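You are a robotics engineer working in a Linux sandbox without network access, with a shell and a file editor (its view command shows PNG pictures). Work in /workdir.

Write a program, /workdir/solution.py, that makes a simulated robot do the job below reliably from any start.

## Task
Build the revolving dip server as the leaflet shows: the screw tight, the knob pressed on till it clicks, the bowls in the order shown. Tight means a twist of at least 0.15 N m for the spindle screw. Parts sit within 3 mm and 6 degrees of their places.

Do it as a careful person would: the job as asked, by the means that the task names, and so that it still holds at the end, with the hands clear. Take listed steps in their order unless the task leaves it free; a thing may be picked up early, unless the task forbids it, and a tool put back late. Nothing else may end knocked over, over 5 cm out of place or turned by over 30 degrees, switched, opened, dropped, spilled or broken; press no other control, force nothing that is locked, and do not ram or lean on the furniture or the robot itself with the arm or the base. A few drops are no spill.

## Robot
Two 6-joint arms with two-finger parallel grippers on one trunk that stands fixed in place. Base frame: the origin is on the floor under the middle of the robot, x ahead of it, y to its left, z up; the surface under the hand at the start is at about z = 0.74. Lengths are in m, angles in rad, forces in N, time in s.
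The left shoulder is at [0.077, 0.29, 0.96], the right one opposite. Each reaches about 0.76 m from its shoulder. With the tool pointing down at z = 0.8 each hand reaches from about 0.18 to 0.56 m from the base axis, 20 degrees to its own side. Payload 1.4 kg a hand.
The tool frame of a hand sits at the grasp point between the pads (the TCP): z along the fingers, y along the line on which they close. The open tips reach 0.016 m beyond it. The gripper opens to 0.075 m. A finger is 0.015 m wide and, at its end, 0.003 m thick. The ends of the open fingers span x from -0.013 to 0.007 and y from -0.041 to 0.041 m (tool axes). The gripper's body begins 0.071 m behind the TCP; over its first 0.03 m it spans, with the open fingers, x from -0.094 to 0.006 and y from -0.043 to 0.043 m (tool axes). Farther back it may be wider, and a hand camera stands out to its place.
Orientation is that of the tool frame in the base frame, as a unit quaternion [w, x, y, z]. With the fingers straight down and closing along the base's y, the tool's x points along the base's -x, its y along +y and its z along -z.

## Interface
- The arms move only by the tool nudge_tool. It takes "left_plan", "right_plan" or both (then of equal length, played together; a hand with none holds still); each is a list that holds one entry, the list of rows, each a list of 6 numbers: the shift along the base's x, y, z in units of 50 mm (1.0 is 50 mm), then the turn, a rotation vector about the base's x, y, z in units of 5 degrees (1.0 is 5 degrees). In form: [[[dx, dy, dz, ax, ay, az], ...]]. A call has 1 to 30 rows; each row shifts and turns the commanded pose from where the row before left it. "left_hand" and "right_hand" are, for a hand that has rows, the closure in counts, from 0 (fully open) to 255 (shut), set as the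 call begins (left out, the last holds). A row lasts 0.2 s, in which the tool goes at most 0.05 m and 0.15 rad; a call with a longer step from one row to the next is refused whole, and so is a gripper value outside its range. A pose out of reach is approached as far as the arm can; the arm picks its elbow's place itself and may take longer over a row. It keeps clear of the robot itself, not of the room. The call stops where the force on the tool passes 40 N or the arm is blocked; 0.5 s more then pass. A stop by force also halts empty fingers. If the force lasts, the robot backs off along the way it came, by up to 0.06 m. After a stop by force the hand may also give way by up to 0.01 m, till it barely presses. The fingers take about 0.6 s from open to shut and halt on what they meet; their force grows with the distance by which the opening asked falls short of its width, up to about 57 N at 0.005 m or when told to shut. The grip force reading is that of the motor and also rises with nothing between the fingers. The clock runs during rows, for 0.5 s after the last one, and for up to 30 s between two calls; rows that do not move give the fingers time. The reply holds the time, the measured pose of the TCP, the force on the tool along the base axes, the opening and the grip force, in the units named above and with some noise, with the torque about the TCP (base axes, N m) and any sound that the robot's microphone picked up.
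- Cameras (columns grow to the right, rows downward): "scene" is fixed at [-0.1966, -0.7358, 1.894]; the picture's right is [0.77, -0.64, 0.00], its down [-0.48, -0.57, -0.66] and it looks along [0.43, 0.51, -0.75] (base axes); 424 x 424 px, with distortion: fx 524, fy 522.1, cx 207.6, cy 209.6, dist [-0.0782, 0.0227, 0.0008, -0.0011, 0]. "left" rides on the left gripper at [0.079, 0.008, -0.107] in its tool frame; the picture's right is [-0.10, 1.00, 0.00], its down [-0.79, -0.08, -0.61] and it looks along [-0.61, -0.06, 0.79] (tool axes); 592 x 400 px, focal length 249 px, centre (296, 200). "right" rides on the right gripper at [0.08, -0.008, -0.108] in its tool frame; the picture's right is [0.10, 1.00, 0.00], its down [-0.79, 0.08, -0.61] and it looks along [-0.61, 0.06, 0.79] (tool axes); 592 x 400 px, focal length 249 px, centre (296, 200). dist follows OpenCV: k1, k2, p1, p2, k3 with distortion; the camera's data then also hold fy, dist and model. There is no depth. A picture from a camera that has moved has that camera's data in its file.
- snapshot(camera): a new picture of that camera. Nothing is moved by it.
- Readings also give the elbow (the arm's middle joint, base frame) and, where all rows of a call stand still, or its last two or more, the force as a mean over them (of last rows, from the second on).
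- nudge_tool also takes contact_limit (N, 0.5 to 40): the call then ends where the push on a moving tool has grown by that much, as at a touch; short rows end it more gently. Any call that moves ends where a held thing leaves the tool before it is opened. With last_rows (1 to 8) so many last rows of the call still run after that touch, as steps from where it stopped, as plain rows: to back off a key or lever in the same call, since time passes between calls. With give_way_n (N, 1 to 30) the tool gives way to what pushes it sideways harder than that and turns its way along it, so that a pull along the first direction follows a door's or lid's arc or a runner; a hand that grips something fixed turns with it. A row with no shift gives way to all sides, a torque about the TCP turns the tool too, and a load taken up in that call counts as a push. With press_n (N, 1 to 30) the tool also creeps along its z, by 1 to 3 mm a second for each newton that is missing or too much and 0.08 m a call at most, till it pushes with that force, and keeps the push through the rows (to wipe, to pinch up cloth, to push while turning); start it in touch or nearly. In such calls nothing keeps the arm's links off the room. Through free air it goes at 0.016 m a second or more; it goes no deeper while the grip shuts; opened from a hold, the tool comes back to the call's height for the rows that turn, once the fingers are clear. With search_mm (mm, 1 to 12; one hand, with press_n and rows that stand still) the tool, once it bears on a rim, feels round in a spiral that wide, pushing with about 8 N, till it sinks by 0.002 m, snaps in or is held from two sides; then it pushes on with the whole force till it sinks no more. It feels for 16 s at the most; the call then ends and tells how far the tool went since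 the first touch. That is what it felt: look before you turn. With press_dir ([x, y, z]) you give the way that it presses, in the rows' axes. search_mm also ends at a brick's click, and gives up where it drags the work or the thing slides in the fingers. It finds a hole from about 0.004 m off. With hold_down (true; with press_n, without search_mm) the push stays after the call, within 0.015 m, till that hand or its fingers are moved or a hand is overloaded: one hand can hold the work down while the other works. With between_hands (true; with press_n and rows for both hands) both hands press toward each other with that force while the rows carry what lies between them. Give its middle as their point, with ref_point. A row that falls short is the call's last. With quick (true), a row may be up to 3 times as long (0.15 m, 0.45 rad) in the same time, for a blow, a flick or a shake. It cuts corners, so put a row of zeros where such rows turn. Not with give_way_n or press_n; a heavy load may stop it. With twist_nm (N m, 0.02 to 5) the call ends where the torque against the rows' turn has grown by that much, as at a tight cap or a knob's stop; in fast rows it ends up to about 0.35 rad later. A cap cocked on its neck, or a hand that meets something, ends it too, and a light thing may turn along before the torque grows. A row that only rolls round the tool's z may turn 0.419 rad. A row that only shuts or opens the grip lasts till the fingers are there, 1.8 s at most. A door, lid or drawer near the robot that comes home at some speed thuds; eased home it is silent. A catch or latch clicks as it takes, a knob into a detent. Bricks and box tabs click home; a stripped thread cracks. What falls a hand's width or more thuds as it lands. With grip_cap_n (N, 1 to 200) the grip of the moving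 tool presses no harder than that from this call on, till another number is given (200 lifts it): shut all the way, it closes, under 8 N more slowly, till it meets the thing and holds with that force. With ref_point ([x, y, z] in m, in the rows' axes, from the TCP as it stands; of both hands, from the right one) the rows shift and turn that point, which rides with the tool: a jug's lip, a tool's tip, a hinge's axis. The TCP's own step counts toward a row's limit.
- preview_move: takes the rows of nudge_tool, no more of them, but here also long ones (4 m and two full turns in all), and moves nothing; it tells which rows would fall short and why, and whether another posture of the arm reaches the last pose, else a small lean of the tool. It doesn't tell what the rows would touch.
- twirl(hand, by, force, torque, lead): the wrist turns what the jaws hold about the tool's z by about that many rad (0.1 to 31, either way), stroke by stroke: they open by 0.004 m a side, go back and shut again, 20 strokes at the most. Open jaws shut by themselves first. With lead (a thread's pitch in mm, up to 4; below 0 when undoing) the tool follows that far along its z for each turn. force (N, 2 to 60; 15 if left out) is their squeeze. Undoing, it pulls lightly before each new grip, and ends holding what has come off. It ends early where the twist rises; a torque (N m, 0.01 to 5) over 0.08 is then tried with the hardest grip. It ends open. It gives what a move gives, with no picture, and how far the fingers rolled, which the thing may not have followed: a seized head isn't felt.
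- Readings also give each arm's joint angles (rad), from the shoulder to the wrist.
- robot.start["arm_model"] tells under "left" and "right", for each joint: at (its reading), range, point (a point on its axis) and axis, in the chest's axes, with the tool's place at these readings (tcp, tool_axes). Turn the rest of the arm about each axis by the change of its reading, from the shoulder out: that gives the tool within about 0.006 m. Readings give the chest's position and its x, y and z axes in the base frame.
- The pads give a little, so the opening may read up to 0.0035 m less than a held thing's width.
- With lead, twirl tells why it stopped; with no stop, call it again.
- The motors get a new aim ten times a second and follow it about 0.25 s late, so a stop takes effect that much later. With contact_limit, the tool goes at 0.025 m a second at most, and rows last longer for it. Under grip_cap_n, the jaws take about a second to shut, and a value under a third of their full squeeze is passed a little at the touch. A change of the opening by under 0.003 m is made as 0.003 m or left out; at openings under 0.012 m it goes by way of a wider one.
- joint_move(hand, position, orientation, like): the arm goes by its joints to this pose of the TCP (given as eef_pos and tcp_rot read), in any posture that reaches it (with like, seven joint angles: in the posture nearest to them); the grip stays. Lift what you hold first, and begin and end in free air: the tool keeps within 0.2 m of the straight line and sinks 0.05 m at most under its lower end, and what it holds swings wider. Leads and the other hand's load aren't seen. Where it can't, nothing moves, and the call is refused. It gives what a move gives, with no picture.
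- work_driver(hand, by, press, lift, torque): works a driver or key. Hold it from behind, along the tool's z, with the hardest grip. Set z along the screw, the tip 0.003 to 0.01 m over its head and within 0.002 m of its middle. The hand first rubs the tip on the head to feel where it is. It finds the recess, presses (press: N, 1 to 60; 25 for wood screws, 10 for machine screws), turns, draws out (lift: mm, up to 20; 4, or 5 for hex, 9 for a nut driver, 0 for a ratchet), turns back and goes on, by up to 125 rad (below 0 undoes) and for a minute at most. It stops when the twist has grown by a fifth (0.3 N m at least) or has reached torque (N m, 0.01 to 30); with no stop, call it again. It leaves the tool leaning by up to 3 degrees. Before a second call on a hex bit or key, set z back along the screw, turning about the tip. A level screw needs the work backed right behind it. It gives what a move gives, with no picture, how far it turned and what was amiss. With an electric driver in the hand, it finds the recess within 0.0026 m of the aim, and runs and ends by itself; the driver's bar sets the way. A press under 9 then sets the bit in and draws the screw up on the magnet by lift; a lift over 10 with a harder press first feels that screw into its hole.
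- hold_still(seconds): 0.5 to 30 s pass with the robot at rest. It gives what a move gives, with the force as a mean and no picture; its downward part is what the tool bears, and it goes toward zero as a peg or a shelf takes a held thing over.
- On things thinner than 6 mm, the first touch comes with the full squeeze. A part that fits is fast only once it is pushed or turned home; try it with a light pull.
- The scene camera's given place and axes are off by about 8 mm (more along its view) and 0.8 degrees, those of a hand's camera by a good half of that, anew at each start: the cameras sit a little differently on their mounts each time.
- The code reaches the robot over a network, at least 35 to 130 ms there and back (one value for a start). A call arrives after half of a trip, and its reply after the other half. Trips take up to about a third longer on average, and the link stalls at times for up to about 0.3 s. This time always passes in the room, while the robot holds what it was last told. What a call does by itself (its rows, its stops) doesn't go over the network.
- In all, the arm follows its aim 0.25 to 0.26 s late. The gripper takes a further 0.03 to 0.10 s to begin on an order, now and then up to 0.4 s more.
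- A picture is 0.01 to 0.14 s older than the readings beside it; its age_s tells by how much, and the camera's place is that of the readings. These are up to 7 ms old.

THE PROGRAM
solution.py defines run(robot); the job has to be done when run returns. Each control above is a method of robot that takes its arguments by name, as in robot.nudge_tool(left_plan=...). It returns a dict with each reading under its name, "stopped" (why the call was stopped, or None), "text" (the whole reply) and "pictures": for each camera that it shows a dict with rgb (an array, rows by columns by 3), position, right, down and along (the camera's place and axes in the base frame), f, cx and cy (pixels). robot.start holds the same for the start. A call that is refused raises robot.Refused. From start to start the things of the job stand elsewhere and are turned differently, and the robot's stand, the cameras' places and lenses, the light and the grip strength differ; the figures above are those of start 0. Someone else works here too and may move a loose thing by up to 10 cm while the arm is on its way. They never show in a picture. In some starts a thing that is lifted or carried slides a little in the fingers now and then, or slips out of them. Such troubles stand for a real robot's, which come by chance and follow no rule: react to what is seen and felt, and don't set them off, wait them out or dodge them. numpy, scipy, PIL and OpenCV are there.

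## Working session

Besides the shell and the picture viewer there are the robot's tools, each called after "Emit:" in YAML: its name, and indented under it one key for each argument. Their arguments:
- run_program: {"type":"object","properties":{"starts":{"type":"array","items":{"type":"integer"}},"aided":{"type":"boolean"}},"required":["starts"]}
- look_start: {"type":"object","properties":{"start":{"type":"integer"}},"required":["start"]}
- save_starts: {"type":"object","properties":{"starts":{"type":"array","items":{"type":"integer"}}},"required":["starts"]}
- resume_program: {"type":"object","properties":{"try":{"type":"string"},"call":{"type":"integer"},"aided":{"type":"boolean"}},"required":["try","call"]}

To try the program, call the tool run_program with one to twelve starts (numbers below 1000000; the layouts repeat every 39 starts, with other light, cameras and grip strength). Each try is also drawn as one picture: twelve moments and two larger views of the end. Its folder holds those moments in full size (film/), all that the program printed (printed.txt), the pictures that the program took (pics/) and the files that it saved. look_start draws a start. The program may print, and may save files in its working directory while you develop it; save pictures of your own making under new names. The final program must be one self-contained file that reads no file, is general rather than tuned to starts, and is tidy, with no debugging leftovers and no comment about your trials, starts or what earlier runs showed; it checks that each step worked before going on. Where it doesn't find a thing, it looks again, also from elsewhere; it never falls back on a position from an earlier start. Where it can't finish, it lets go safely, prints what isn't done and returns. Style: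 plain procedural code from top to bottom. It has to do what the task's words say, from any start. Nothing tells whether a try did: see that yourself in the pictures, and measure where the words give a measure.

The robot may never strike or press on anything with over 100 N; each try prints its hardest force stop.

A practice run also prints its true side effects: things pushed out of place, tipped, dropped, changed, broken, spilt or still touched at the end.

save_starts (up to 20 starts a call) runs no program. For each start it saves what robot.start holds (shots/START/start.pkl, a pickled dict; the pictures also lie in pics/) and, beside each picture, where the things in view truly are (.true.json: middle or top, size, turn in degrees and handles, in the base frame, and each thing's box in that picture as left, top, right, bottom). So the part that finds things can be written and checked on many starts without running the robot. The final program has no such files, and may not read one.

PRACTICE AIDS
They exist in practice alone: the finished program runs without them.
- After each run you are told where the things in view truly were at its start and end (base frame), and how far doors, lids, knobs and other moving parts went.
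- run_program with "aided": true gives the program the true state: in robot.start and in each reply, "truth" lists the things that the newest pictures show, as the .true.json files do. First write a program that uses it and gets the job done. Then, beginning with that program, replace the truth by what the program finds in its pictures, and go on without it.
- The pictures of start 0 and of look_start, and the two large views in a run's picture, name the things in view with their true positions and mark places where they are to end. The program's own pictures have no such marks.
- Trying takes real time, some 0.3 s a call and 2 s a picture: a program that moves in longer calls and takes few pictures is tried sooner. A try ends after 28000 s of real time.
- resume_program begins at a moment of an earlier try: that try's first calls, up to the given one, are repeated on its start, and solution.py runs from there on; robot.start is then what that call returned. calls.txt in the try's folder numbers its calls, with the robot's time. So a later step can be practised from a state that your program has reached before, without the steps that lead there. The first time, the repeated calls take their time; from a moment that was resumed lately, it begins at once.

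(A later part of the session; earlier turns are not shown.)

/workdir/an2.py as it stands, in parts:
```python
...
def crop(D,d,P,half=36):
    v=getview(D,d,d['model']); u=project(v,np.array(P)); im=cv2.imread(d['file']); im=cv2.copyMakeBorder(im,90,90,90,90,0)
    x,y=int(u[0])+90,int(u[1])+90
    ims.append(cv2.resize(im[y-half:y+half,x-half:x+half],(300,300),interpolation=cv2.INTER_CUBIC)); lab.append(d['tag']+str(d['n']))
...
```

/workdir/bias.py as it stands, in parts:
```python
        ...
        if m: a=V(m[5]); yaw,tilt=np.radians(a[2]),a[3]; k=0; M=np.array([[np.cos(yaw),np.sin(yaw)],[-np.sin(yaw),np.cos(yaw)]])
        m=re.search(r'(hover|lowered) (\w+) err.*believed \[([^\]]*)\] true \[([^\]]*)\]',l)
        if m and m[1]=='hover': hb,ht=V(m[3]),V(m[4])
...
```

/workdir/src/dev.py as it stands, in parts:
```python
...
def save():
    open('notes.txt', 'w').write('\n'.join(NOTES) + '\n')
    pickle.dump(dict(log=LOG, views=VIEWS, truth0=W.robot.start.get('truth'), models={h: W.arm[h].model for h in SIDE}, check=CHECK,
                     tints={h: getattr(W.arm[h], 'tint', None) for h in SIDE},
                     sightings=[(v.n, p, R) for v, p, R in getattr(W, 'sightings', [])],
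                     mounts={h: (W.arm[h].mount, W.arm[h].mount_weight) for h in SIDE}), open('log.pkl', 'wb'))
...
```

```bash
cd /workdir; cat src/a_arm.py; sed -n '717,722p' runs/044_start1132/calls.txt; sed -n '803,808p' runs/044_start1140/calls.txt; cat runs/046_start2051/pics/838_right.json; echo; cat runs/046_start2051/pics/847_right.json
```

```text
"""Builds the revolving dip server: glides, bush, top, washer, screw, knob, bowls."""
from functools import lru_cache
from itertools import product
from types import SimpleNamespace as Bag

import cv2
import numpy as np
from scipy.optimize import least_squares, linear_sum_assignment
from scipy.spatial.transform import Rotation

W = Bag()  # what the program knows about the robot and the table


class Unfinished(Exception):
    """A step could not be done."""


class Slipped(Unfinished):
    """The fingers of a hand have lost what they held."""


# ---------------------------------------------------------------- geometry

UP = np.array([0.0, 0.0, 1.0])
DOWN = np.diag([-1.0, 1.0, -1.0])
DEG = np.pi / 180
TABLE, MAT = 0.740, 0.749


def turn(vector):
    return cv2.Rodrigues(np.asarray(vector, float))[0]


def turn_vector(R):
    return Rotation.from_matrix(R).as_rotvec()


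def rx(a):
    c, s = np.cos(a), np.sin(a)
    return np.array([[1, 0, 0], [0, c, -s], [0, s, c]])


def ry(a):
    c, s = np.cos(a), np.sin(a)
    return np.array([[c, 0, s], [0, 1, 0], [-s, 0, c]])


def rz(a):
    c, s = np.cos(a), np.sin(a)
    return np.array([[c, -s, 0], [s, c, 0], [0, 0, 1]])


def norm(v):
    return float(np.linalg.norm(v))


def unit(v):
    return np.asarray(v, float) / max(norm(v), 1e-12)


def wrap(a, period=2 * np.pi):
    return (a + period / 2) % period - period / 2


def heading(a):
    return np.array([np.cos(a), np.sin(a), 0.0])


def at_height(p, z):
    return np.array([p[0], p[1], z])


def apart(p, q):
    return float(np.hypot(p[0] - q[0], p[1] - q[1]))


def attitude(yaw, tilt):
    """Tool axes with level jaws: the camera trails along yaw, the fingers lean forward by tilt."""
    return rz(yaw) @ ry(-tilt) @ DOWN


def angles_of(R):
    yaw = np.arctan2(-R[0, 1], R[1, 1])
    return yaw, np.arctan2(heading(yaw) @ R[:, 2], -R[2, 2])


def lean_of(R):
    """How far a part's axis leans from upright, and which way."""
    return np.arccos(np.clip(R[2, 2], -1, 1)), np.arctan2(R[1, 2], R[0, 2])


# ---------------------------------------------------------------- arm model

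SIDE = {"left": 1, "right": -1}
UPPER, FORE, BEND, WRIST, HAND, ASIDE = 0.264, 0.2522, 0.2402, 0.074, 0.166, 0.0444
JOINT_LOW = np.array([-2.0, -1.3, 0.65, -1.38, -1.35, -1.88])
JOINT_HIGH = np.array([2.0, 1.9, 2.9, 1.39, 1.35, 1.88])


def shoulder(hand):
    return np.array([0.06, 0.3 * SIDE[hand], 0.96])


def bearing(hand, p):
    d = p - shoulder(hand)
    return np.arctan2(d[1], d[0])


def forward(hand, q):
    """Tool pose at joint angles (yaw, shoulder, elbow, pitch, swing, roll)."""
    plane, fore = rz(q[0]), q[1] + q[2] - BEND
    pitch = plane @ ry(q[1] + q[2] + q[3] - np.pi)
    R = pitch @ rx(q[4]) @ rz(q[5]) @ DOWN
    wrist = [0.02 + UPPER * np.sin(q[1]) + FORE * np.sin(fore), 0, UPPER * np.cos(q[1]) + FORE * np.cos(fore)]
    return shoulder(hand) + plane @ wrist - WRIST * pitch[:, 2] + R @ [ASIDE, 0, HAND], R


def inverse(hand, p, R):
    """Joint angles for a tool pose; a stretched arm where the pose is too far."""
    w = p - R @ [ASIDE, 0, HAND] - shoulder(hand)
    yaw = np.arctan2(w[1], w[0])
    M = rz(-yaw) @ R @ DOWN
    pitch = np.arctan2(M[0, 2], M[2, 2])
    r, z = np.hypot(w[0], w[1]) - 0.02 + WRIST * np.sin(pitch), w[2] + WRIST * np.cos(pitch)
    elbow = np.arccos(np.clip((r * r + z * z - UPPER ** 2 - FORE ** 2) / (2 * UPPER * FORE), -1, 1))
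    lift = np.arctan2(r, z) - np.arctan2(FORE * np.sin(elbow), UPPER + FORE * np.cos(elbow))
    return np.array([yaw, lift, elbow + BEND, pitch + np.pi - lift - elbow - BEND,
                     -np.arcsin(np.clip(M[1, 2], -1, 1)), np.arctan2(M[1, 0], M[1, 1])])


def joint_error(q, model):
    """True less read joint angles: six offsets, and sag under the arm's weight."""
    pitch = np.sin(q[1] + q[2] + q[3] - np.pi)
    upper, fore = np.sin(q[1]) - 0.6, np.sin(q[1] + q[2] - BEND) - 0.9
    sag = model[6:10] * [upper + 0.5 * fore - 0.15 * pitch, fore - 0.3 * pitch, -pitch, -np.sin(q[4])]
    return model[:6] + np.r_[0, sag, 0]


def true_angles(hand, p, R):
    """Joint angles for a true tool pose, given the shift and lean of the arm's stand."""
    model = W.arm[hand].model
    lean = rx(model[19]) @ ry(model[20])
    return inverse(hand, shoulder(hand) + lean.T @ (p - model[16:19] - shoulder(hand)), lean.T @ R)


def motor_angles(hand, p, R):
    """What the motors must read for the tool to be truly at this pose."""
    q = true_angles(hand, p, R)
    return q - joint_error(q, W.arm[hand].model)


def slack(hand, p, R):
    """How far the nearest joint is from its limit at this pose; below zero it is out of reach."""
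    q = true_angles(hand, p, R)
    motors = q - joint_error(q, W.arm[hand].model)
    return min((motors - JOINT_LOW).min(), (JOINT_HIGH - motors).min(), q[2] - JOINT_LOW[2])


def read_angles(hand):
    a, s = W.reply[hand + "_joint angles"], SIDE[hand]
    return np.array([-s * a[0], a[1], a[3], a[4], s * (a[5] - np.pi / 2), s * a[6]])


def read_pose(hand):
    w, x, y, z = W.reply[hand + "_tcp_rot"]
    return np.array(W.reply[hand + "_eef_pos"]), Rotation.from_quat([x, y, z, w]).as_matrix()


def corrected(hand, q, p, R, model):
    """Carries a pose that was read at joint angles q over to where it truly is."""
    p0, R0 = forward(hand, q)
    p1, R1 = forward(hand, q + joint_error(q, model))
    lean = rx(model[19]) @ ry(model[20])
    return shoulder(hand) + model[16:19] + lean @ (p1 + R1 @ R0.T @ (p - p0) - shoulder(hand)), lean @ R1 @ R0.T @ R


def tool_pose(hand):
    return corrected(hand, read_angles(hand), *read_pose(hand), W.arm[hand].model)


def opening(hand):
    return W.reply[hand + "_grip_width"]
717 1128.3 s snapshot
718 1130.5 s nudge_tool
719 1131.9 s nudge_tool
720 1133.3 s nudge_tool
721 1135.3 s nudge_tool
722 1136.9 s nudge_tool
803 1284.5 s snapshot
804 1286.6 s nudge_tool
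805 1288.0 s nudge_tool
806 1289.4 s nudge_tool
807 1291.5 s nudge_tool
808 1292.7 s nudge_tool
{"position": [0.3829, -0.0463, 0.8514], "right": [-0.7722, 0.6291, -0.0895], "down": [-0.0076, 0.1317, 0.9913], "along": [0.6354, 0.7661, -0.0969], "f": 248.6, "cx": 296.0, "cy": 200.0, "age_s": 0.042}
{"position": [0.3727, -0.0558, 0.8876], "right": [-0.7774, 0.6246, -0.0748], "down": [0.0551, 0.1861, 0.981], "along": [0.6266, 0.7585, -0.179], "f": 248.6, "cx": 296.0, "cy": 200.0, "age_s": 0.033}
```

```bash
cd /workdir; python3 - <<'E'
from PIL import Image
n=['832_right','838_right','847_right','854_left','859_left','864_left']
M=Image.new('RGB',(3*600,2*600))
for i,k in enumerate(n):
    im=Image.open(f'runs/046_start2051/pics/{k}.png').convert('RGB').crop((220,50,370,230)).resize((500,600),Image.LANCZOS)
    im=im.point(lambda v:int(255*(v/255)**0.6))
    M.paste(im,((i%3)*600,(i//3)*600))
M.save('/tmp/k.png')
E
```

```text
(no output)
```

View /tmp/k.png

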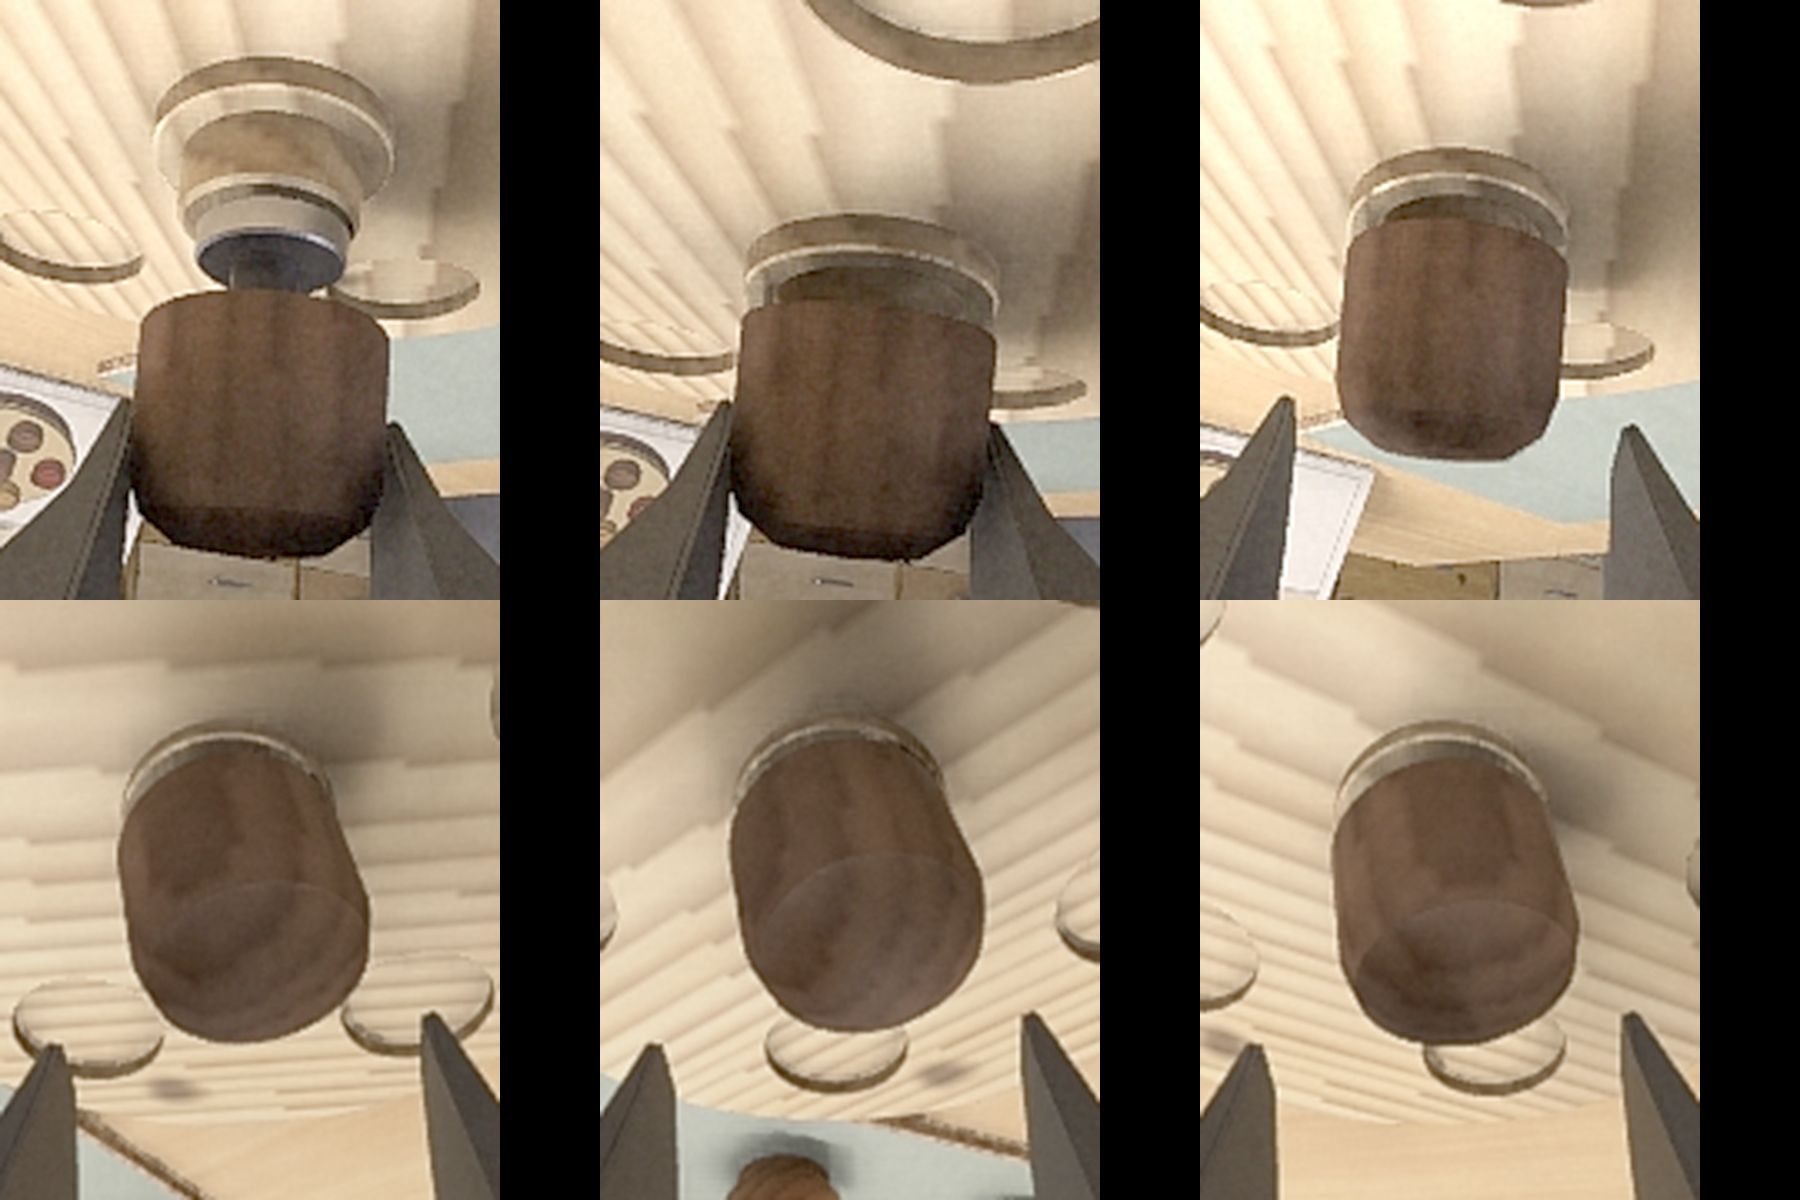

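```bash
cd /workdir; for f in runs/0[234]*/notes.txt; do if grep -q "lowered knob" $f; then echo "$(basename $(dirname $f)) | $(grep 'move knob' $f | sed 's/.*move knob//' | cut -c1-90 | tr '\n' ';') | $(grep 'lowered knob' $f | sed 's/.*believed//' | cut -c1-20 | tr '\n' ';') | $(awk '/lowered knob/{p=1} p&&/press [0-9]/{printf "%s ", $3} /released knob/{p=0}' $f)"; fi; done | cut -c1-230
```

```text
021_start34 |  right 0.5 [ 0.516 -0.253  0.749] [-0. 10. 30. 10.] None; |  [0.1 0.1 2.6]; | 8 12 16 
022_start17 |  right 2.6 [ 0.38  -0.142  0.748] [30. 20. 45. 20.  0.] None; |  [-0.3  0.2  1.5]; | 8 
022_start21 |  right 2.5 [ 0.576 -0.219  0.749] [15. 20. 45. 20.  0.] None; |  [0.1 0.4 1.4] true ; | 8 12 16 
022_start3 |  left 1.0 [ 0.336 -0.083  0.748] [-60.  10. -30.  10.   0.] None; |  [0.1 0.3 1. ]; | 8 
022_start30 |  right 2.0 [ 0.437 -0.065  0.748] [30. 20. 45. 20.  0.] None; |  [-0.   0.4  1.6]; | 8 
023_start27 |  right 2.0 [ 0.48  -0.107  0.749] [30. 15. 45. 15.  0.] None; |  [-0.3  0.   1.8] tr; | 8 12 
023_start32 |  right 1.4 [ 0.527 -0.214  0.749] [15. 15. 75. 15.  0.] None; |  [-0.1 -0.3  2. ] tr; | 8 12 16 
024_start13 |  right 3.6 [ 0.219 -0.442  0.748] [-60. -15. -45. -15.   0.] None; |  [-0.2  0.2  0.8]; | 8 12 
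024_start24 |  right 1.2 [ 0.545 -0.262  0.749] [-0. 15. 45. 15.  0.] None; |  [-0.5  0.   1.8]; | 8 12 
024_start30 |  left 2.5 [ 0.436 -0.066  0.747] [-45.  20. -30.  20.   0.] None; |  [-0.1  0.4  1.8]; | 8 
024_start35 |  right 0.6 [ 0.517 -0.261  0.75 ] [-0. 10. 45. 10.  0.] None; |  [-0.4 -0.3  1.6]; | 8 
025_start1 |  right 1.0 [ 0.364 -0.157  0.748] [30. 10. 45. 10.  0.] None; |  [-0.4 -0.   1.5]; | 8 
025_start11 |  left 1.4 [ 0.433 -0.034  0.749] [-45.  15. -30.  15.   0.] None; |  [-0.2  0.   1.7]; | 8 12 16 
025_start26 |  right 0.5 [ 0.341 -0.225  0.748] [-0. 10. 30. 10.  0.] [ 0.36  -0.095  0.749]; left 1.2 [ 0.36  -0.094  0.749] [-60.  15. -30.  15.   0.] None; |  [0.2 0.5 1.4] true ; | 8 12 16 
025_start36 |  right 6.6 [ 0.631 -0.126  0.748] [15. 35. 45. 35.  0.] None; |  [-0.6 -0.4  2.2] tr; | 8 12 16 20 
025_start7 |  right 3.2 [ 0.581 -0.18   0.749] [15. 25. 45. 25.  0.] None; |  [ 0.2  0.1 11.8]; [-0.8 -1.2  2.7]; | 8 
026_start15 |  right 4.6 [ 0.51  -0.055  0.75 ] [30. 30. 45. 30.  0.] None; |  [-0.8 -1.   2.4]; | 8 
026_start19 |  right 0.5 [ 0.524 -0.261  0.75 ] [-0. 10. 30. 10.  0.] None; |  [-0.7 -0.   1.7]; | 8 
026_start23 |  right 12.8 [ 0.701 -0.352  0.75 ] [15. 45. 45. 45.  0.] None; |  [0.4 0.7 3.1]; | 8 12 16 
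026_start38 |  right 3.0 [ 0.477 -0.073  0.748] [-30.  15.  45.  15.   0.] None; |  [-0.6 -0.3  2.1] tr; | 8 12 16 
026_start9 |  left 1.6 [ 0.353 -0.107  0.749] [-60.  15. -30.  15.   0.] None; |  [-0.1  0.5  1.7]; | 8 12 16 
027_start78 |  right 0.7 [ 0.321 -0.151  0.748] [30. 10. 45. 10.  0.] None; |  [-0.6  0.1  1.3] tr; | 8 
027_start80 |  right 2.1 [ 0.479 -0.129  0.749] [15. 20. 45. 20.  0.] None; |  [-1.1 -0.8  2.7] tr; | 8 12 
027_start82 |  right 2.0 [ 0.445 -0.102  0.75 ] [30. 20. 45. 20.  0.] None; |  [-0.6 -0.4  2.2]; | 8 
027_start84 |  left 0.6 [ 0.371 -0.043  0.749] [-60.  10. -30.  10.   0.] None; |  [-0.4  0.6  1.9] tr; | 8 12 16 
028_start83 |  right 2.4 [ 0.534 -0.099  0.749] [30. 20. 45. 20.  0.] None; |  [-0.5 -0.2  1.9]; | 8 12 
029_start47 |  right 2.0 [ 0.359 -0.142  0.748] [30. 20. 45. 20.  0.] None; |  [-0.4 -0.6  2.4] tr; | 8 12 16 
029_start49 |  right 4.3 [ 0.56  -0.08   0.749] [30. 25. 45. 25.  0.] None; |  [0.2 0.3 3. ]; | 8 12 16 
029_start51 |  right 2.9 [ 0.291 -0.38   0.748] [45. 20. 45. 20.  0.] None; |  [-0.9 -0.4  2.3] tr; | 8 
029_start55 |  right 2.2 [ 0.531 -0.198  0.749] [15. 20. 45. 20.  0.] None; |  [-0.2 -0.1  2.5]; | 8 
029_start57 |  right 4.3 [ 0.595 -0.106  0.749] [15. 25. 45. 25.  0.] None; |  [-0.7 -0.1  2. ]; | 8 12 
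029_start59 |  right 2.0 [ 0.52  -0.154  0.748] [15. 20. 45. 20.  0.] None; |  [-0.5 -0.1  1.7]; | 8 12 16 
030_start53 |  left 2.2 [ 0.423 -0.076  0.749] [-45.  20. -30.  20.   0.] None; |  [0.  0.1 1.5]; | 8 12 
030_start64 |  right 1.3 [ 0.506 -0.239  0.749] [15. 15. 45. 15.  0.] None; |  [-0.1  0.2  1.5]; | 8 12 
030_start67 |  right 2.7 [ 0.521 -0.157  0.749] [15. 20. 45. 20.  0.] None; |  [-0.8 -0.6  2.4]; | 8 12 
030_start68 |  right 3.1 [ 0.567 -0.152  0.75 ] [15. 25. 45. 25.  0.] None; |  [-1.3 -0.9  2.7]; | 8 12 16 
030_start70 |  right 2.2 [ 0.443 -0.126  0.749] [30. 20. 45. 20.  0.] None; |  [ 0.2  0.8 11.7]; [-0.5 -0.5  2.4]; | 8 12 
030_start72 |  right 2.7 [ 0.424 -0.084  0.748] [90. 20. 45. 20.  0.] None; |  [-0.6 -0.5  3.4] tr; | 8 12 16 
030_start73 |  right 1.2 [ 0.516 -0.254  0.748] [-0. 15. 45. 15.  0.] None; |  [-0.1  0.2  1.7]; | 8 
034_start1000 |  right 1.1 [ 0.505 -0.241  0.749] [-0. 15. 45. 15.  0.] None; |  [-0.5 -0.1  2.1]; | 8 12 16 
034_start1001 |  right 0.5 [ 0.342 -0.225  0.749] [-0. 10. 30. 10.  0.] [ 0.363 -0.098  0.749]; left 1.3 [ 0.361 -0.098  0.749] [-60.  15. -30.  15.   0.] None; |  [-0.3  0.4  2.2] tr; | 8 12 16 
034_start1010 |  right 1.1 [ 0.516 -0.261  0.748] [-0. 15. 45. 15.  0.] None; |  [-0.2  0.1  2.1]; | 8 12 
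034_start1024 |  right 4.4 [ 0.56  -0.08   0.748] [30. 25. 45. 25.  0.] None; |  [-0.6 -0.4  2.2]; | 8 12 16 
034_start1027 |  right 3.5 [ 0.219 -0.441  0.748] [-60. -15. 135. -15.   0.] None; |  [0.2 0.5 0.3]; | 8 12 16 20 
034_start1034 |  right 2.0 [ 0.521 -0.153  0.748] [15. 20. 45. 20.  0.] None; |  [-0.3 -0.2  2.1]; | 8 12 16 
034_start25 |  right 1.2 [ 0.506 -0.238  0.749] [15. 15. 45. 15.  0.] None; |  [-0.5 -0.2  2. ]; | 8 12 
039_start1043 |  right 3.2 [ 0.567 -0.149  0.748] [15. 25. 45. 25.  0.] None; |  [0.1 0.2 1.8] true ; | 8 12 
039_start1048 |  right 1.2 [ 0.515 -0.255  0.749] [-0. 15. 45. 15.  0.] None; |  [-0.6 -0.4  2.1]; | 8 
039_start1052 |  right 3.1 [ 0.479 -0.076  0.749] [-45.  20.  45.  20.   0.] None; |  [-0.3 -0.1  1.8] tr; | 8 12 16 
039_start1055 |  right 2.0 [ 0.481 -0.13   0.749] [15. 20. 45. 20.  0.] None; |  [-0.7 -0.4  2.3] tr; | 8 12 
039_start1058 |  right 2.3 [ 0.534 -0.1    0.749] [30. 20. 45. 20.  0.] None; |  [-0.8 -0.7  2.4] tr; | 8 12 16 
039_start76 |  right 2.0 [ 0.387 -0.176  0.748] [15. 20. 45. 20.  0.] None; |  [-0.3 -0.1  1.7] tr; | 8 
043_start1103 |  left 1.5 [ 0.434 -0.035  0.749] [-45.  15. -30.  15.   0.] None; |  [-0.4  0.6  1.8] tr; | 8 12 
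044_start1132 |  right 1.0 [ 0.363 -0.157  0.748] [30. 10. 45. 10.  0.] None; |  [-0.6 -0.1  1.6]; | 8 12 16 
044_start1134 |  left 0.9 [ 0.336 -0.083  0.748] [-60.  10. -30.  10.   0.] None; |  [-0.2  0.5  1.6]; | 8 12 
044_start1135 |  right 2.0 [ 0.444 -0.1    0.749] [30. 20. 45. 20.  0.] None; right 3.9 [ 0.404 -0.157  0.749] [-75.  20.  45.  20.   0.] None; |  [0.2 0.2 1.5] true ; | 8 12 
044_start1137 |  left 0.6 [ 0.371 -0.042  0.748] [-60.  10. -30.  10.   0.] None; |  [-0.4  0.8  1.7] tr; | 8 
044_start1138 |  right 3.2 [ 0.581 -0.179  0.749] [15. 25. 45. 25.  0.] None; |  [-0.5 -0.3  1.8]; | 8 
044_start1139 |  right 2.0 [ 0.359 -0.142  0.748] [30. 20. 45. 20.  0.] None; |  [-0.6 -0.4  2.3] tr; | 8 
044_start1140 |  left 1.6 [ 0.353 -0.106  0.749] [-60.  15. -30.  15.   0.] None; |  [-0.4  0.5  1.7]; | 8 12 16 
044_start1143 |  right 2.9 [ 0.291 -0.38   0.748] [45. 20. 45. 20.  0.] None; |  [-0.8 -0.5  2.1]; | 8 
```

```bash
cd /workdir; cat src/c_see.py | sed -n 1,75p; cat src/d_cal.py; ls runs/046_start2051/pics | head -70 | grep png | tr '\n' ' '
```

```text
# ---------------------------------------------------------------- pictures and outlines

FINGER = np.array([[-55.1, 2.6, -39.5], [-17.1, 0.1, 3.0], [-4.8, 0, 15.9], [5.8, 0, 15.7], [5.8, 2.6, 15.7],
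                   [5.6, 7.5, -10.7], [5.5, 21.5, -43.5]]) / 1000
FINGER_ROOT = np.array([[6, 30, -62], [6, 0, -66], [-75, 0, -66]]) / 1000
WHITE = np.float32(60000)  # smoothed pictures are kept as whole numbers, to save memory


def place_camera(view, model):
    """True pose of the camera in a view."""
    p, R = corrected(view.hand, view.q, *view.tool, model)
    return p + R @ (view.mount[0] + model[10:13]), R @ turn(model[13:16]) @ view.mount[1]


def look(hand):
    """Takes a picture with a hand's camera."""
    send(hand, still(1))
    picture = W.robot.snapshot(camera=hand)["pictures"][hand]
    p, R = read_pose(hand)
    axes = np.array([picture["right"], picture["down"], picture["along"]]).T
    view = Bag(hand=hand, q=read_angles(hand), tool=(p, R), width=opening(hand), rgb=picture["rgb"], f=picture["f"],
               mount=(R.T @ (picture["position"] - p), R.T @ axes),
               centre=np.array([picture["cx"] - 0.5, picture["cy"] - 0.5]))
    develop(view)
    return view


def develop(view):
    """Adds to a view its true camera pose, smoothed pictures and the mask of the hand's own parts."""
    model = W.arm[view.hand].model
    view.eye = place_camera(view, model)
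    view.grip = corrected(view.hand, view.q, *view.tool, model)
    view.rgb = view.rgb[:280].copy()  # lower down, a picture shows little but the hand
    image = cv2.GaussianBlur(view.rgb.astype(np.float32) / 255, (0, 0), 0.6)
    soft = cv2.GaussianBlur(np.sqrt(image), (0, 0), 1.0)
    view.image, view.soft = (image * WHITE).astype(np.uint16), (soft * WHITE).astype(np.uint16)
    view.hidden = np.zeros(view.rgb.shape[:2], np.uint8)
    view.hidden[275:] = 1
    for side in (-1, 1):
        points = (np.vstack([FINGER, FINGER_ROOT]) + [0, view.width / 2, 0]) * [1, side, 1]
        uv = project(view, view.grip[0] + points @ view.grip[1].T)
        for part in (uv[[0, 1, 2, 3, 4, 5, 8, 9]], uv[[0, 5, 6, 7, 8, 9]]):
            cv2.fillConvexPoly(view.hidden, cv2.convexHull(np.round(part).astype(np.int32)), 1)
    view.hidden = cv2.dilate(view.hidden, np.ones((7, 7), np.uint8))


def project(view, points, eye=None):
    p, R = view.eye if eye is None else eye
    d = (points - p) @ R
    return view.centre + view.f * d[..., :2] / np.maximum(d[..., 2:], 1e-3)


def on_plane(view, uv, z):
    """Where the rays of pixels meet a level plane."""
    xy = (np.asarray(uv, float) - view.centre) / view.f
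    ray = np.concatenate([xy, np.ones_like(xy[..., :1])], -1) @ view.eye[1].T
    return view.eye[0] + ray * (z - view.eye[0][2]) / np.minimum(ray[..., 2:], -1e-3)


def sample(image, uv, method=cv2.INTER_LINEAR):
    grid = np.clip(uv, -9, 999).astype(np.float32).reshape(-1, uv.shape[-2], 2)
    out = cv2.remap(image, grid, None, method, borderMode=cv2.BORDER_REPLICATE)
    return (out / WHITE if image.dtype == np.uint16 else out).reshape(uv.shape[:-1] + image.shape[2:])


def visible(view, uv):
    height, width = view.hidden.shape
    inside = (uv[..., 0] > 2) & (uv[..., 0] < width - 3) & (uv[..., 1] > 2) & (uv[..., 1] < height - 3)
    return inside & (sample(view.hidden, uv, cv2.INTER_NEAREST) == 0)


def find_edges(image, uv, normal, polarity, reach):
    """Offset along each normal, in pixels, of the best edge nearby, and its strength."""


# ---------------------------------------------------------------- calibration on the server base

BASE_FACE, SPINDLE_TOP = 0.021, 0.064
POCKETS = [0.070 * heading(k * np.pi / 3) for k in range(6)]
BASE_RIM = Bag(bodies=[[(0.1, 0.0), (0.1, BASE_FACE)]], rings=[], polarity=1)
BASE_POCKETS = Bag(bodies=[], rings=[(p[0], p[1], 0.0112, BASE_FACE, 1, False) for p in POCKETS], polarity=1)
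BASE = Bag(bodies=BASE_RIM.bodies, rings=BASE_POCKETS.rings + [(0, 0, 0.0068, SPINDLE_TOP, -1, False)], polarity=1)

# an arm's errors in mrad and mm: six joint offsets, four sags, the camera's mount (six), the stand's shift and lean
MODEL_MEAN = np.array([0, 8, 0, 0, 0, 0, 4, 5, 9, 6, 0, 0, 0, 0, 0, 0, 0, 0, 0, -1, -12]) / 1000
MODEL_DOUBT = np.array([15, 20, 20, 60, 25, 35, 7, 7, 9, 6, 4, 3, 4.5, 5, 5, 5, 15, 4, 5, 5, 8]) / 1000
MOUNT = slice(10, 16)


def calibrate_mount(hand, view):
    """Finds how the camera sits on the hand from the outline of the open fingers."""
    points, tangents = [], []
    for side in (-1, 1):
        corners = (FINGER + [0, view.width / 2, 0]) * [1, side, 1]
        for a, b, count in zip(corners, corners[1:], (16, 6, 5, 2, 14, 14)):
            points += [a + (b - a) * (i + 0.5) / count for i in range(count)]
            tangents += [side * 1e-4 * unit(b - a)] * count
    points, tangents = np.array(points), np.array(tangents)

    def seen(x):
        eye = view.mount[0] + x[:3], turn(x[3:]) @ view.mount[1]
        uv = project(view, points, eye)
        t = project(view, points + tangents, eye) - uv
        return uv, np.c_[t[:, 1], -t[:, 0]] / np.linalg.norm(t, axis=1)[:, None]

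    shifts = lattice(0.012, 0.001, np.arange(-0.012, 0.0121, 0.002))
    uv, normal = project(view, points - shifts[:, None], view.mount), seen(np.zeros(6))[1]
    light = cv2.GaussianBlur(np.log((view.soft / WHITE).sum(2) + 0.1), (0, 0), 1.1)
    contrast = np.clip(sample(light, uv + normal) - sample(light, uv - normal), -0.25, 0.25)
    x = np.r_[shifts[contrast.sum(1).argmax()], 0, 0, 0]
    for reach in (4, 3, 2, 2):
        uv, normal = seen(x)
        offset, strength = find_edges(view.image, uv, normal, np.ones(len(uv)), reach)
        goal, weight = uv + offset[:, None] * normal, np.clip(strength / 0.1, 0, 1) / 0.4
        result = least_squares(lambda x: np.r_[((seen(x)[0] - goal) * normal).sum(1) * weight, x / MODEL_DOUBT[MOUNT]],
                               x, loss="soft_l1", x_scale=1e-3)
        x = result.x
    if np.mean((abs(offset) < 0.7) & (strength > 0.04)) < 0.7:
        return False
    arm = W.arm[hand]
    arm.mount, arm.mount_weight = x, np.linalg.cholesky(result.jac.T @ result.jac).T
    arm.model[MOUNT] = x
    develop(view)
    return True


def spot_base(view):
    """Rough place of the dark round base in a picture, or None."""
    xs, ys = np.arange(0.1, 0.85, 0.004), np.arange(-0.4, 0.5, 0.004)
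    rgb, seen = plan_view(view, xs, ys, TABLE + BASE_FACE)
    if seen.sum() < 500:
        return None
    light = rgb.sum(2)
    brown = (light < 0.68 * np.percentile(light[seen], 80)) & (rgb[..., 0] > 1.1 * rgb[..., 1]) & seen
    core, collar = disc(22), disc(33, 28)
    match = average(brown, core) / (average(seen, core) + 0.1) - average(brown, collar) / (average(seen, collar) + 0.1)
    i, j = np.unravel_index(np.argmax(match), match.shape)
    return np.array([xs[i], ys[j], TABLE]) if match[i, j] > 0.55 else None


def fit_base(view, p, span=0.03):
    """Full pose of the empty base as this picture has it, or None."""
    shifts = lattice(span, 0.002, span * np.array([-0.7, -0.35, 0, 0.35, 0.7]))
    p = p + shifts[edge_match(view, BASE_RIM, (p, np.eye(3)), shifts).argmax()]
    rim = fit(view, BASE_RIM, (p, np.eye(3)), [0.02] * 3 + [span, span, 1e-3], (8, 6, 4, 3))
    shifts, yaws = lattice(0.006, 0.0015), np.arange(0, 60, 2) * DEG
    match = np.array([edge_match(view, BASE_POCKETS, (rim.p, rim.R @ rz(a)), shifts) for a in yaws])
    i, j = np.unravel_index(match.argmax(), match.shape)
    found = fit(view, BASE, (rim.p + shifts[j] / 2, rim.R @ rz(yaws[i])), [0.02] * 3 + [0.1] * 3, (6, 4, 3, 2, 2, 1.5))
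    return found if found.score > 0.6 and found.count > 130 else None


def update_models():
    """Fits both arms' errors and the base's place to all sightings of the base and of landmarks."""
    def misfit(x):
        models, out = {"left": x[:21], "right": x[21:42]}, []
        for view, p, R in W.sightings:
            eye = place_camera(view, models[view.hand])
            yaw = np.arctan2(*(eye[1] @ R)[1::-1, 0])
            out += [(eye[0] + eye[1] @ p - [x[42], x[43], TABLE]) / 0.001,
                    turn_vector(eye[1] @ R @ rz(wrap(yaw - x[44], np.pi / 3) - yaw)) / 0.004]
        views = {id(view): view for mark in W.landmarks for view, _, _ in mark}
        eyes = {key: place_camera(view, models[view.hand]) for key, view in views.items()}
        for mark in W.landmarks:
            rays = [(eyes[id(view)][0], eyes[id(view)][1] @ ray, z) for view, ray, z in mark]
            hits = np.array([p + d * (z - p[2]) / d[2] for p, d, z in rays])[:, :2]
            out.append((hits - hits.mean(0)).ravel() / 0.0015)
        for hand, model in models.items():
            out += [np.delete((model - MODEL_MEAN) / MODEL_DOUBT, MOUNT),
                    W.arm[hand].mount_weight @ (model[MOUNT] - W.arm[hand].mount)]
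        return np.concatenate(out)

    start = np.r_[W.arm["left"].model, W.arm["right"].model, W.base[:2], W.base_yaw]
    x = least_squares(misfit, start, x_scale=0.01, max_nfev=10, loss="soft_l1", f_scale=3).x
    W.arm["left"].model, W.arm["right"].model = x[:21], x[21:42]
    W.base, W.base_yaw = at_height(x[42:44], TABLE), x[44]


def add_sighting(view, found):
    p, R = view.eye
    W.sightings.append((view, R.T @ (found.p - p), R.T @ found.R))
    update_models()


def viewpoint(target, distance, yaw, tilt):
    """Tool pose that shows a point in the clear part of the picture, above the fingers."""
    R = attitude(yaw, tilt)
    return target - R @ (distance * np.array([-0.35, 0, 0.937]) + CAMERA), R


def overlook(hand, target, distance, veer=0.0, least_tilt=0.0):
    """Takes a picture of a point from as steeply above as the arm can, high over all things."""
    for back in (0, 0.03, -0.03, 0.06, -0.06, 0.1, 0.15, 0.2):
        aim = target - back * heading(bearing(hand, target))
        for tilt in np.arange(least_tilt, 36 * DEG, 5 * DEG):
            p, R = viewpoint(aim, distance, bearing(hand, target) + veer, tilt)
            p[2] = max(p[2], 0.89)
            if slack(hand, p, R) > 0 and p[0] > 0.17 and p[0] - 0.1 * R[0, 2] + 0.08 * R[0, 0] > 0.12:
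                return look(hand) if travel(hand, p, R) else None
    return None


def find_base():
    """Begins the calibration afresh: looks about with each hand in turn till the base is seen whole."""
    W.sightings, W.landmarks = [], []
    for arm in W.arm.values():
        arm.model = MODEL_MEAN.copy()
        arm.model[MOUNT] = arm.mount
    for x, y in ((0.46, 0.05), (0.58, 0.05), (0.36, 0.05), (0.5, 0.2), (0.5, -0.1)):
        for hand in SIDE:
            target = np.array([x, y, TABLE])
            for _ in range(2):
                view = overlook(hand, target, 0.3)
                target = spot_base(view) if view else None
                found = fit_base(view, target) if target is not None else None
                if found:
                    W.base, W.base_yaw = found.p, np.arctan2(found.R[1, 0], found.R[0, 0])
                    add_sighting(view, found)
                    return hand
                if target is None:
                    break
    raise Unfinished("the server base was not found")


def calibrate_arm(hand, stations):
    """Looks at the base from several sides to learn where the hand truly is; False if it saw too little."""
    good = 0
    for distance, veer, tilt in stations:
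        view = overlook(hand, W.base + 0.02 * UP, distance, veer * DEG, tilt * DEG)
        if view is None:
            continue
        known = sum(s[0].hand == hand for s in W.sightings) > 1
        guess = W.base if known else spot_base(view)
        found = fit_base(view, guess, 0.016 if known else 0.03) if guess is not None else None
        if found:
            add_sighting(view, found)
            good += 1
    return good > 2


def begin(robot):
    """Parks both hands and calibrates their cameras."""
    W.robot, W.reply, W.heard = robot, robot.start, []
    W.ground, W.loose, W.fitted, W.searches, W.stale = None, [], [], 0, False
    W.barred, W.empty = [], []  # stances that have failed, and places where a part was sought in vain
    W.arm = {hand: Bag(command=read_pose(hand), model=MODEL_MEAN.copy(), lag=LAG, held=None, parked=False,
                       mount=np.zeros(6), mount_weight=np.diag(1 / MODEL_DOUBT[MOUNT])) for hand in SIDE}
    for hand in SIDE:
        W.reply = robot.joint_move(hand=hand, position=robot.start[hand + "_eef_pos"],
                                   orientation=robot.start[hand + "_tcp_rot"], like=robot.start[hand + "_joint angles"])
    for hand in SIDE:
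        park(hand)
    for hand in SIDE:
        for x in (0.42, 0.5, 0.36):
            view = overlook(hand, np.array([x, 0.3 * SIDE[hand], TABLE]), 0.3)
            if view and calibrate_mount(hand, view):
                break
        else:
            raise Unfinished(f"the {hand} fingers were not made out")
000_left.png 000_right.png 000_scene.png 008_left.png 013_right.png 018_left.png 022_left.png 025_left.png 029_left.png 032_left.png 036_left.png 039_left.png 043_left.png 046_left.png 050_left.png 053_left.png 057_left.png 061_left.png 064_left.png 068_left.png 073_right.png 077_right.png 081_right.png 084_right.png 088_right.png 091_right.png 095_right.png 098_right.png 102_right.png 105_right.png 109_right.png 112_right.png 116_right.png 119_right.png 124_left.png 
```

Emit:
save_starts:
  starts: [2051]

```text
shots/2051: start.pkl, pics/000_scene.true.json, pics/000_right.true.json, pics/000_left.true.json
```

```bash
cd /workdir; cat ed.py; sed -n 55,80p src/dev.py; cat rs.py; cat lint.py | head -40
```

```text
def sub(f,a,b):
    s=open(f'/workdir/src/{f}.py').read(); assert a in s,(f,a); open(f'/workdir/src/{f}.py','w').write(s.replace(a,b))
def between(f,a,b,new):
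    s=open(f'/workdir/src/{f}.py').read(); i=s.index(a); j=s.index(b,i+1) if b else len(s); open(f'/workdir/src/{f}.py','w').write(s[:i]+new+s[j:])
                     tints={h: getattr(W.arm[h], 'tint', None) for h in SIDE},
                     sightings=[(v.n, p, R) for v, p, R in getattr(W, 'sightings', [])],
                     mounts={h: (W.arm[h].mount, W.arm[h].mount_weight) for h in SIDE}), open('log.pkl', 'wb'))
_list_parts = list_parts
def list_parts(*a):
    _list_parts(*a); checkpoint('listed')
def dev_run(robot, job):
    t0 = time.time()
    try:
        job(Spy(robot))
    except Exception:
        note(traceback.format_exc()); print(traceback.format_exc()[-500:])
    finally:
        note('real time', time.time() - t0, usage()); save()
_run = run
# python3 rs.py RUN checkpoint_index -> src/xr.py (resume from a checkpoint)
import sys,pickle,base64,os
sys.path.insert(0,'.')
import solution
import __main__
D=pickle.load(open('runs/%s/log.pkl'%sys.argv[1],'rb'))
n,label,blob=D['check'][int(sys.argv[2])]
open('src/xr.py','w').write('''def job(robot):
    restore(robot, %d, %r)
    try:
        build()
        print("The dip server is built.")
    except Unfinished as trouble:
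        print("Not done:", trouble)
    withdraw()
def run(robot): dev_run(robot, job)
'''%(n,base64.b64encode(blob).decode()))
print(n,label,len(blob))
import ast,sys,builtins,collections,re
src=open(sys.argv[1]).read(); T=ast.parse(src)
loads=collections.Counter(n.id for n in ast.walk(T) if isinstance(n,ast.Name) and isinstance(n.ctx,ast.Load))
top=set()
for n in T.body:
    if isinstance(n,(ast.FunctionDef,ast.ClassDef)): top.add(n.name)
    elif isinstance(n,(ast.Import,ast.ImportFrom)): top|={a.asname or a.name for a in n.names}
    else: top|={m.id for m in ast.walk(n) if isinstance(m,ast.Name) and isinstance(m.ctx,ast.Store)}
print('unused top',[t for t in top if not loads[t] and t!='run'])
for f in T.body:
    if isinstance(f,ast.FunctionDef):
        st={m.id for m in ast.walk(f) if isinstance(m,ast.Name) and isinstance(m.ctx,ast.Store)}|{a.arg for a in ast.walk(f) if isinstance(a,ast.arg)}|{m.name for m in ast.walk(f) if isinstance(m,(ast.FunctionDef,ast.ExceptHandler)) and m is not f and m.name}
        ld={m.id for m in ast.walk(f) if isinstance(m,ast.Name) and isinstance(m.ctx,ast.Load)}
        if st-ld-{'_'}: print('unused in',f.name,st-ld-{'_'})
        if ld-st-top-set(dir(builtins)): print('UNDEFINED in',f.name,ld-st-top-set(dir(builtins)))
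        if st&{n.name for n in T.body if isinstance(n,ast.FunctionDef)}: print('shadows in',f.name,st&top)
attrs=collections.Counter(n.attr for n in ast.walk(T) if isinstance(n,ast.Attribute) and isinstance(n.ctx,ast.Load))
sets={n.attr for n in ast.walk(T) if isinstance(n,ast.Attribute) and isinstance(n.ctx,ast.Store)}|{k.arg for n in ast.walk(T) if isinstance(n,ast.Call) and getattr(n.func,'id','') in('Bag','dict') for k in n.keywords if k.arg}
print('attrs never read',sorted(a for a in sets if not attrs[a] and '"%s"'%a not in src))
L=src.split('\n'); print(len(L),'lines; over 130:',[(i+1,len(l)) for i,l in enumerate(L) if len(l)>130],'over 120:',sum(len(l)>120 for l in L))
```

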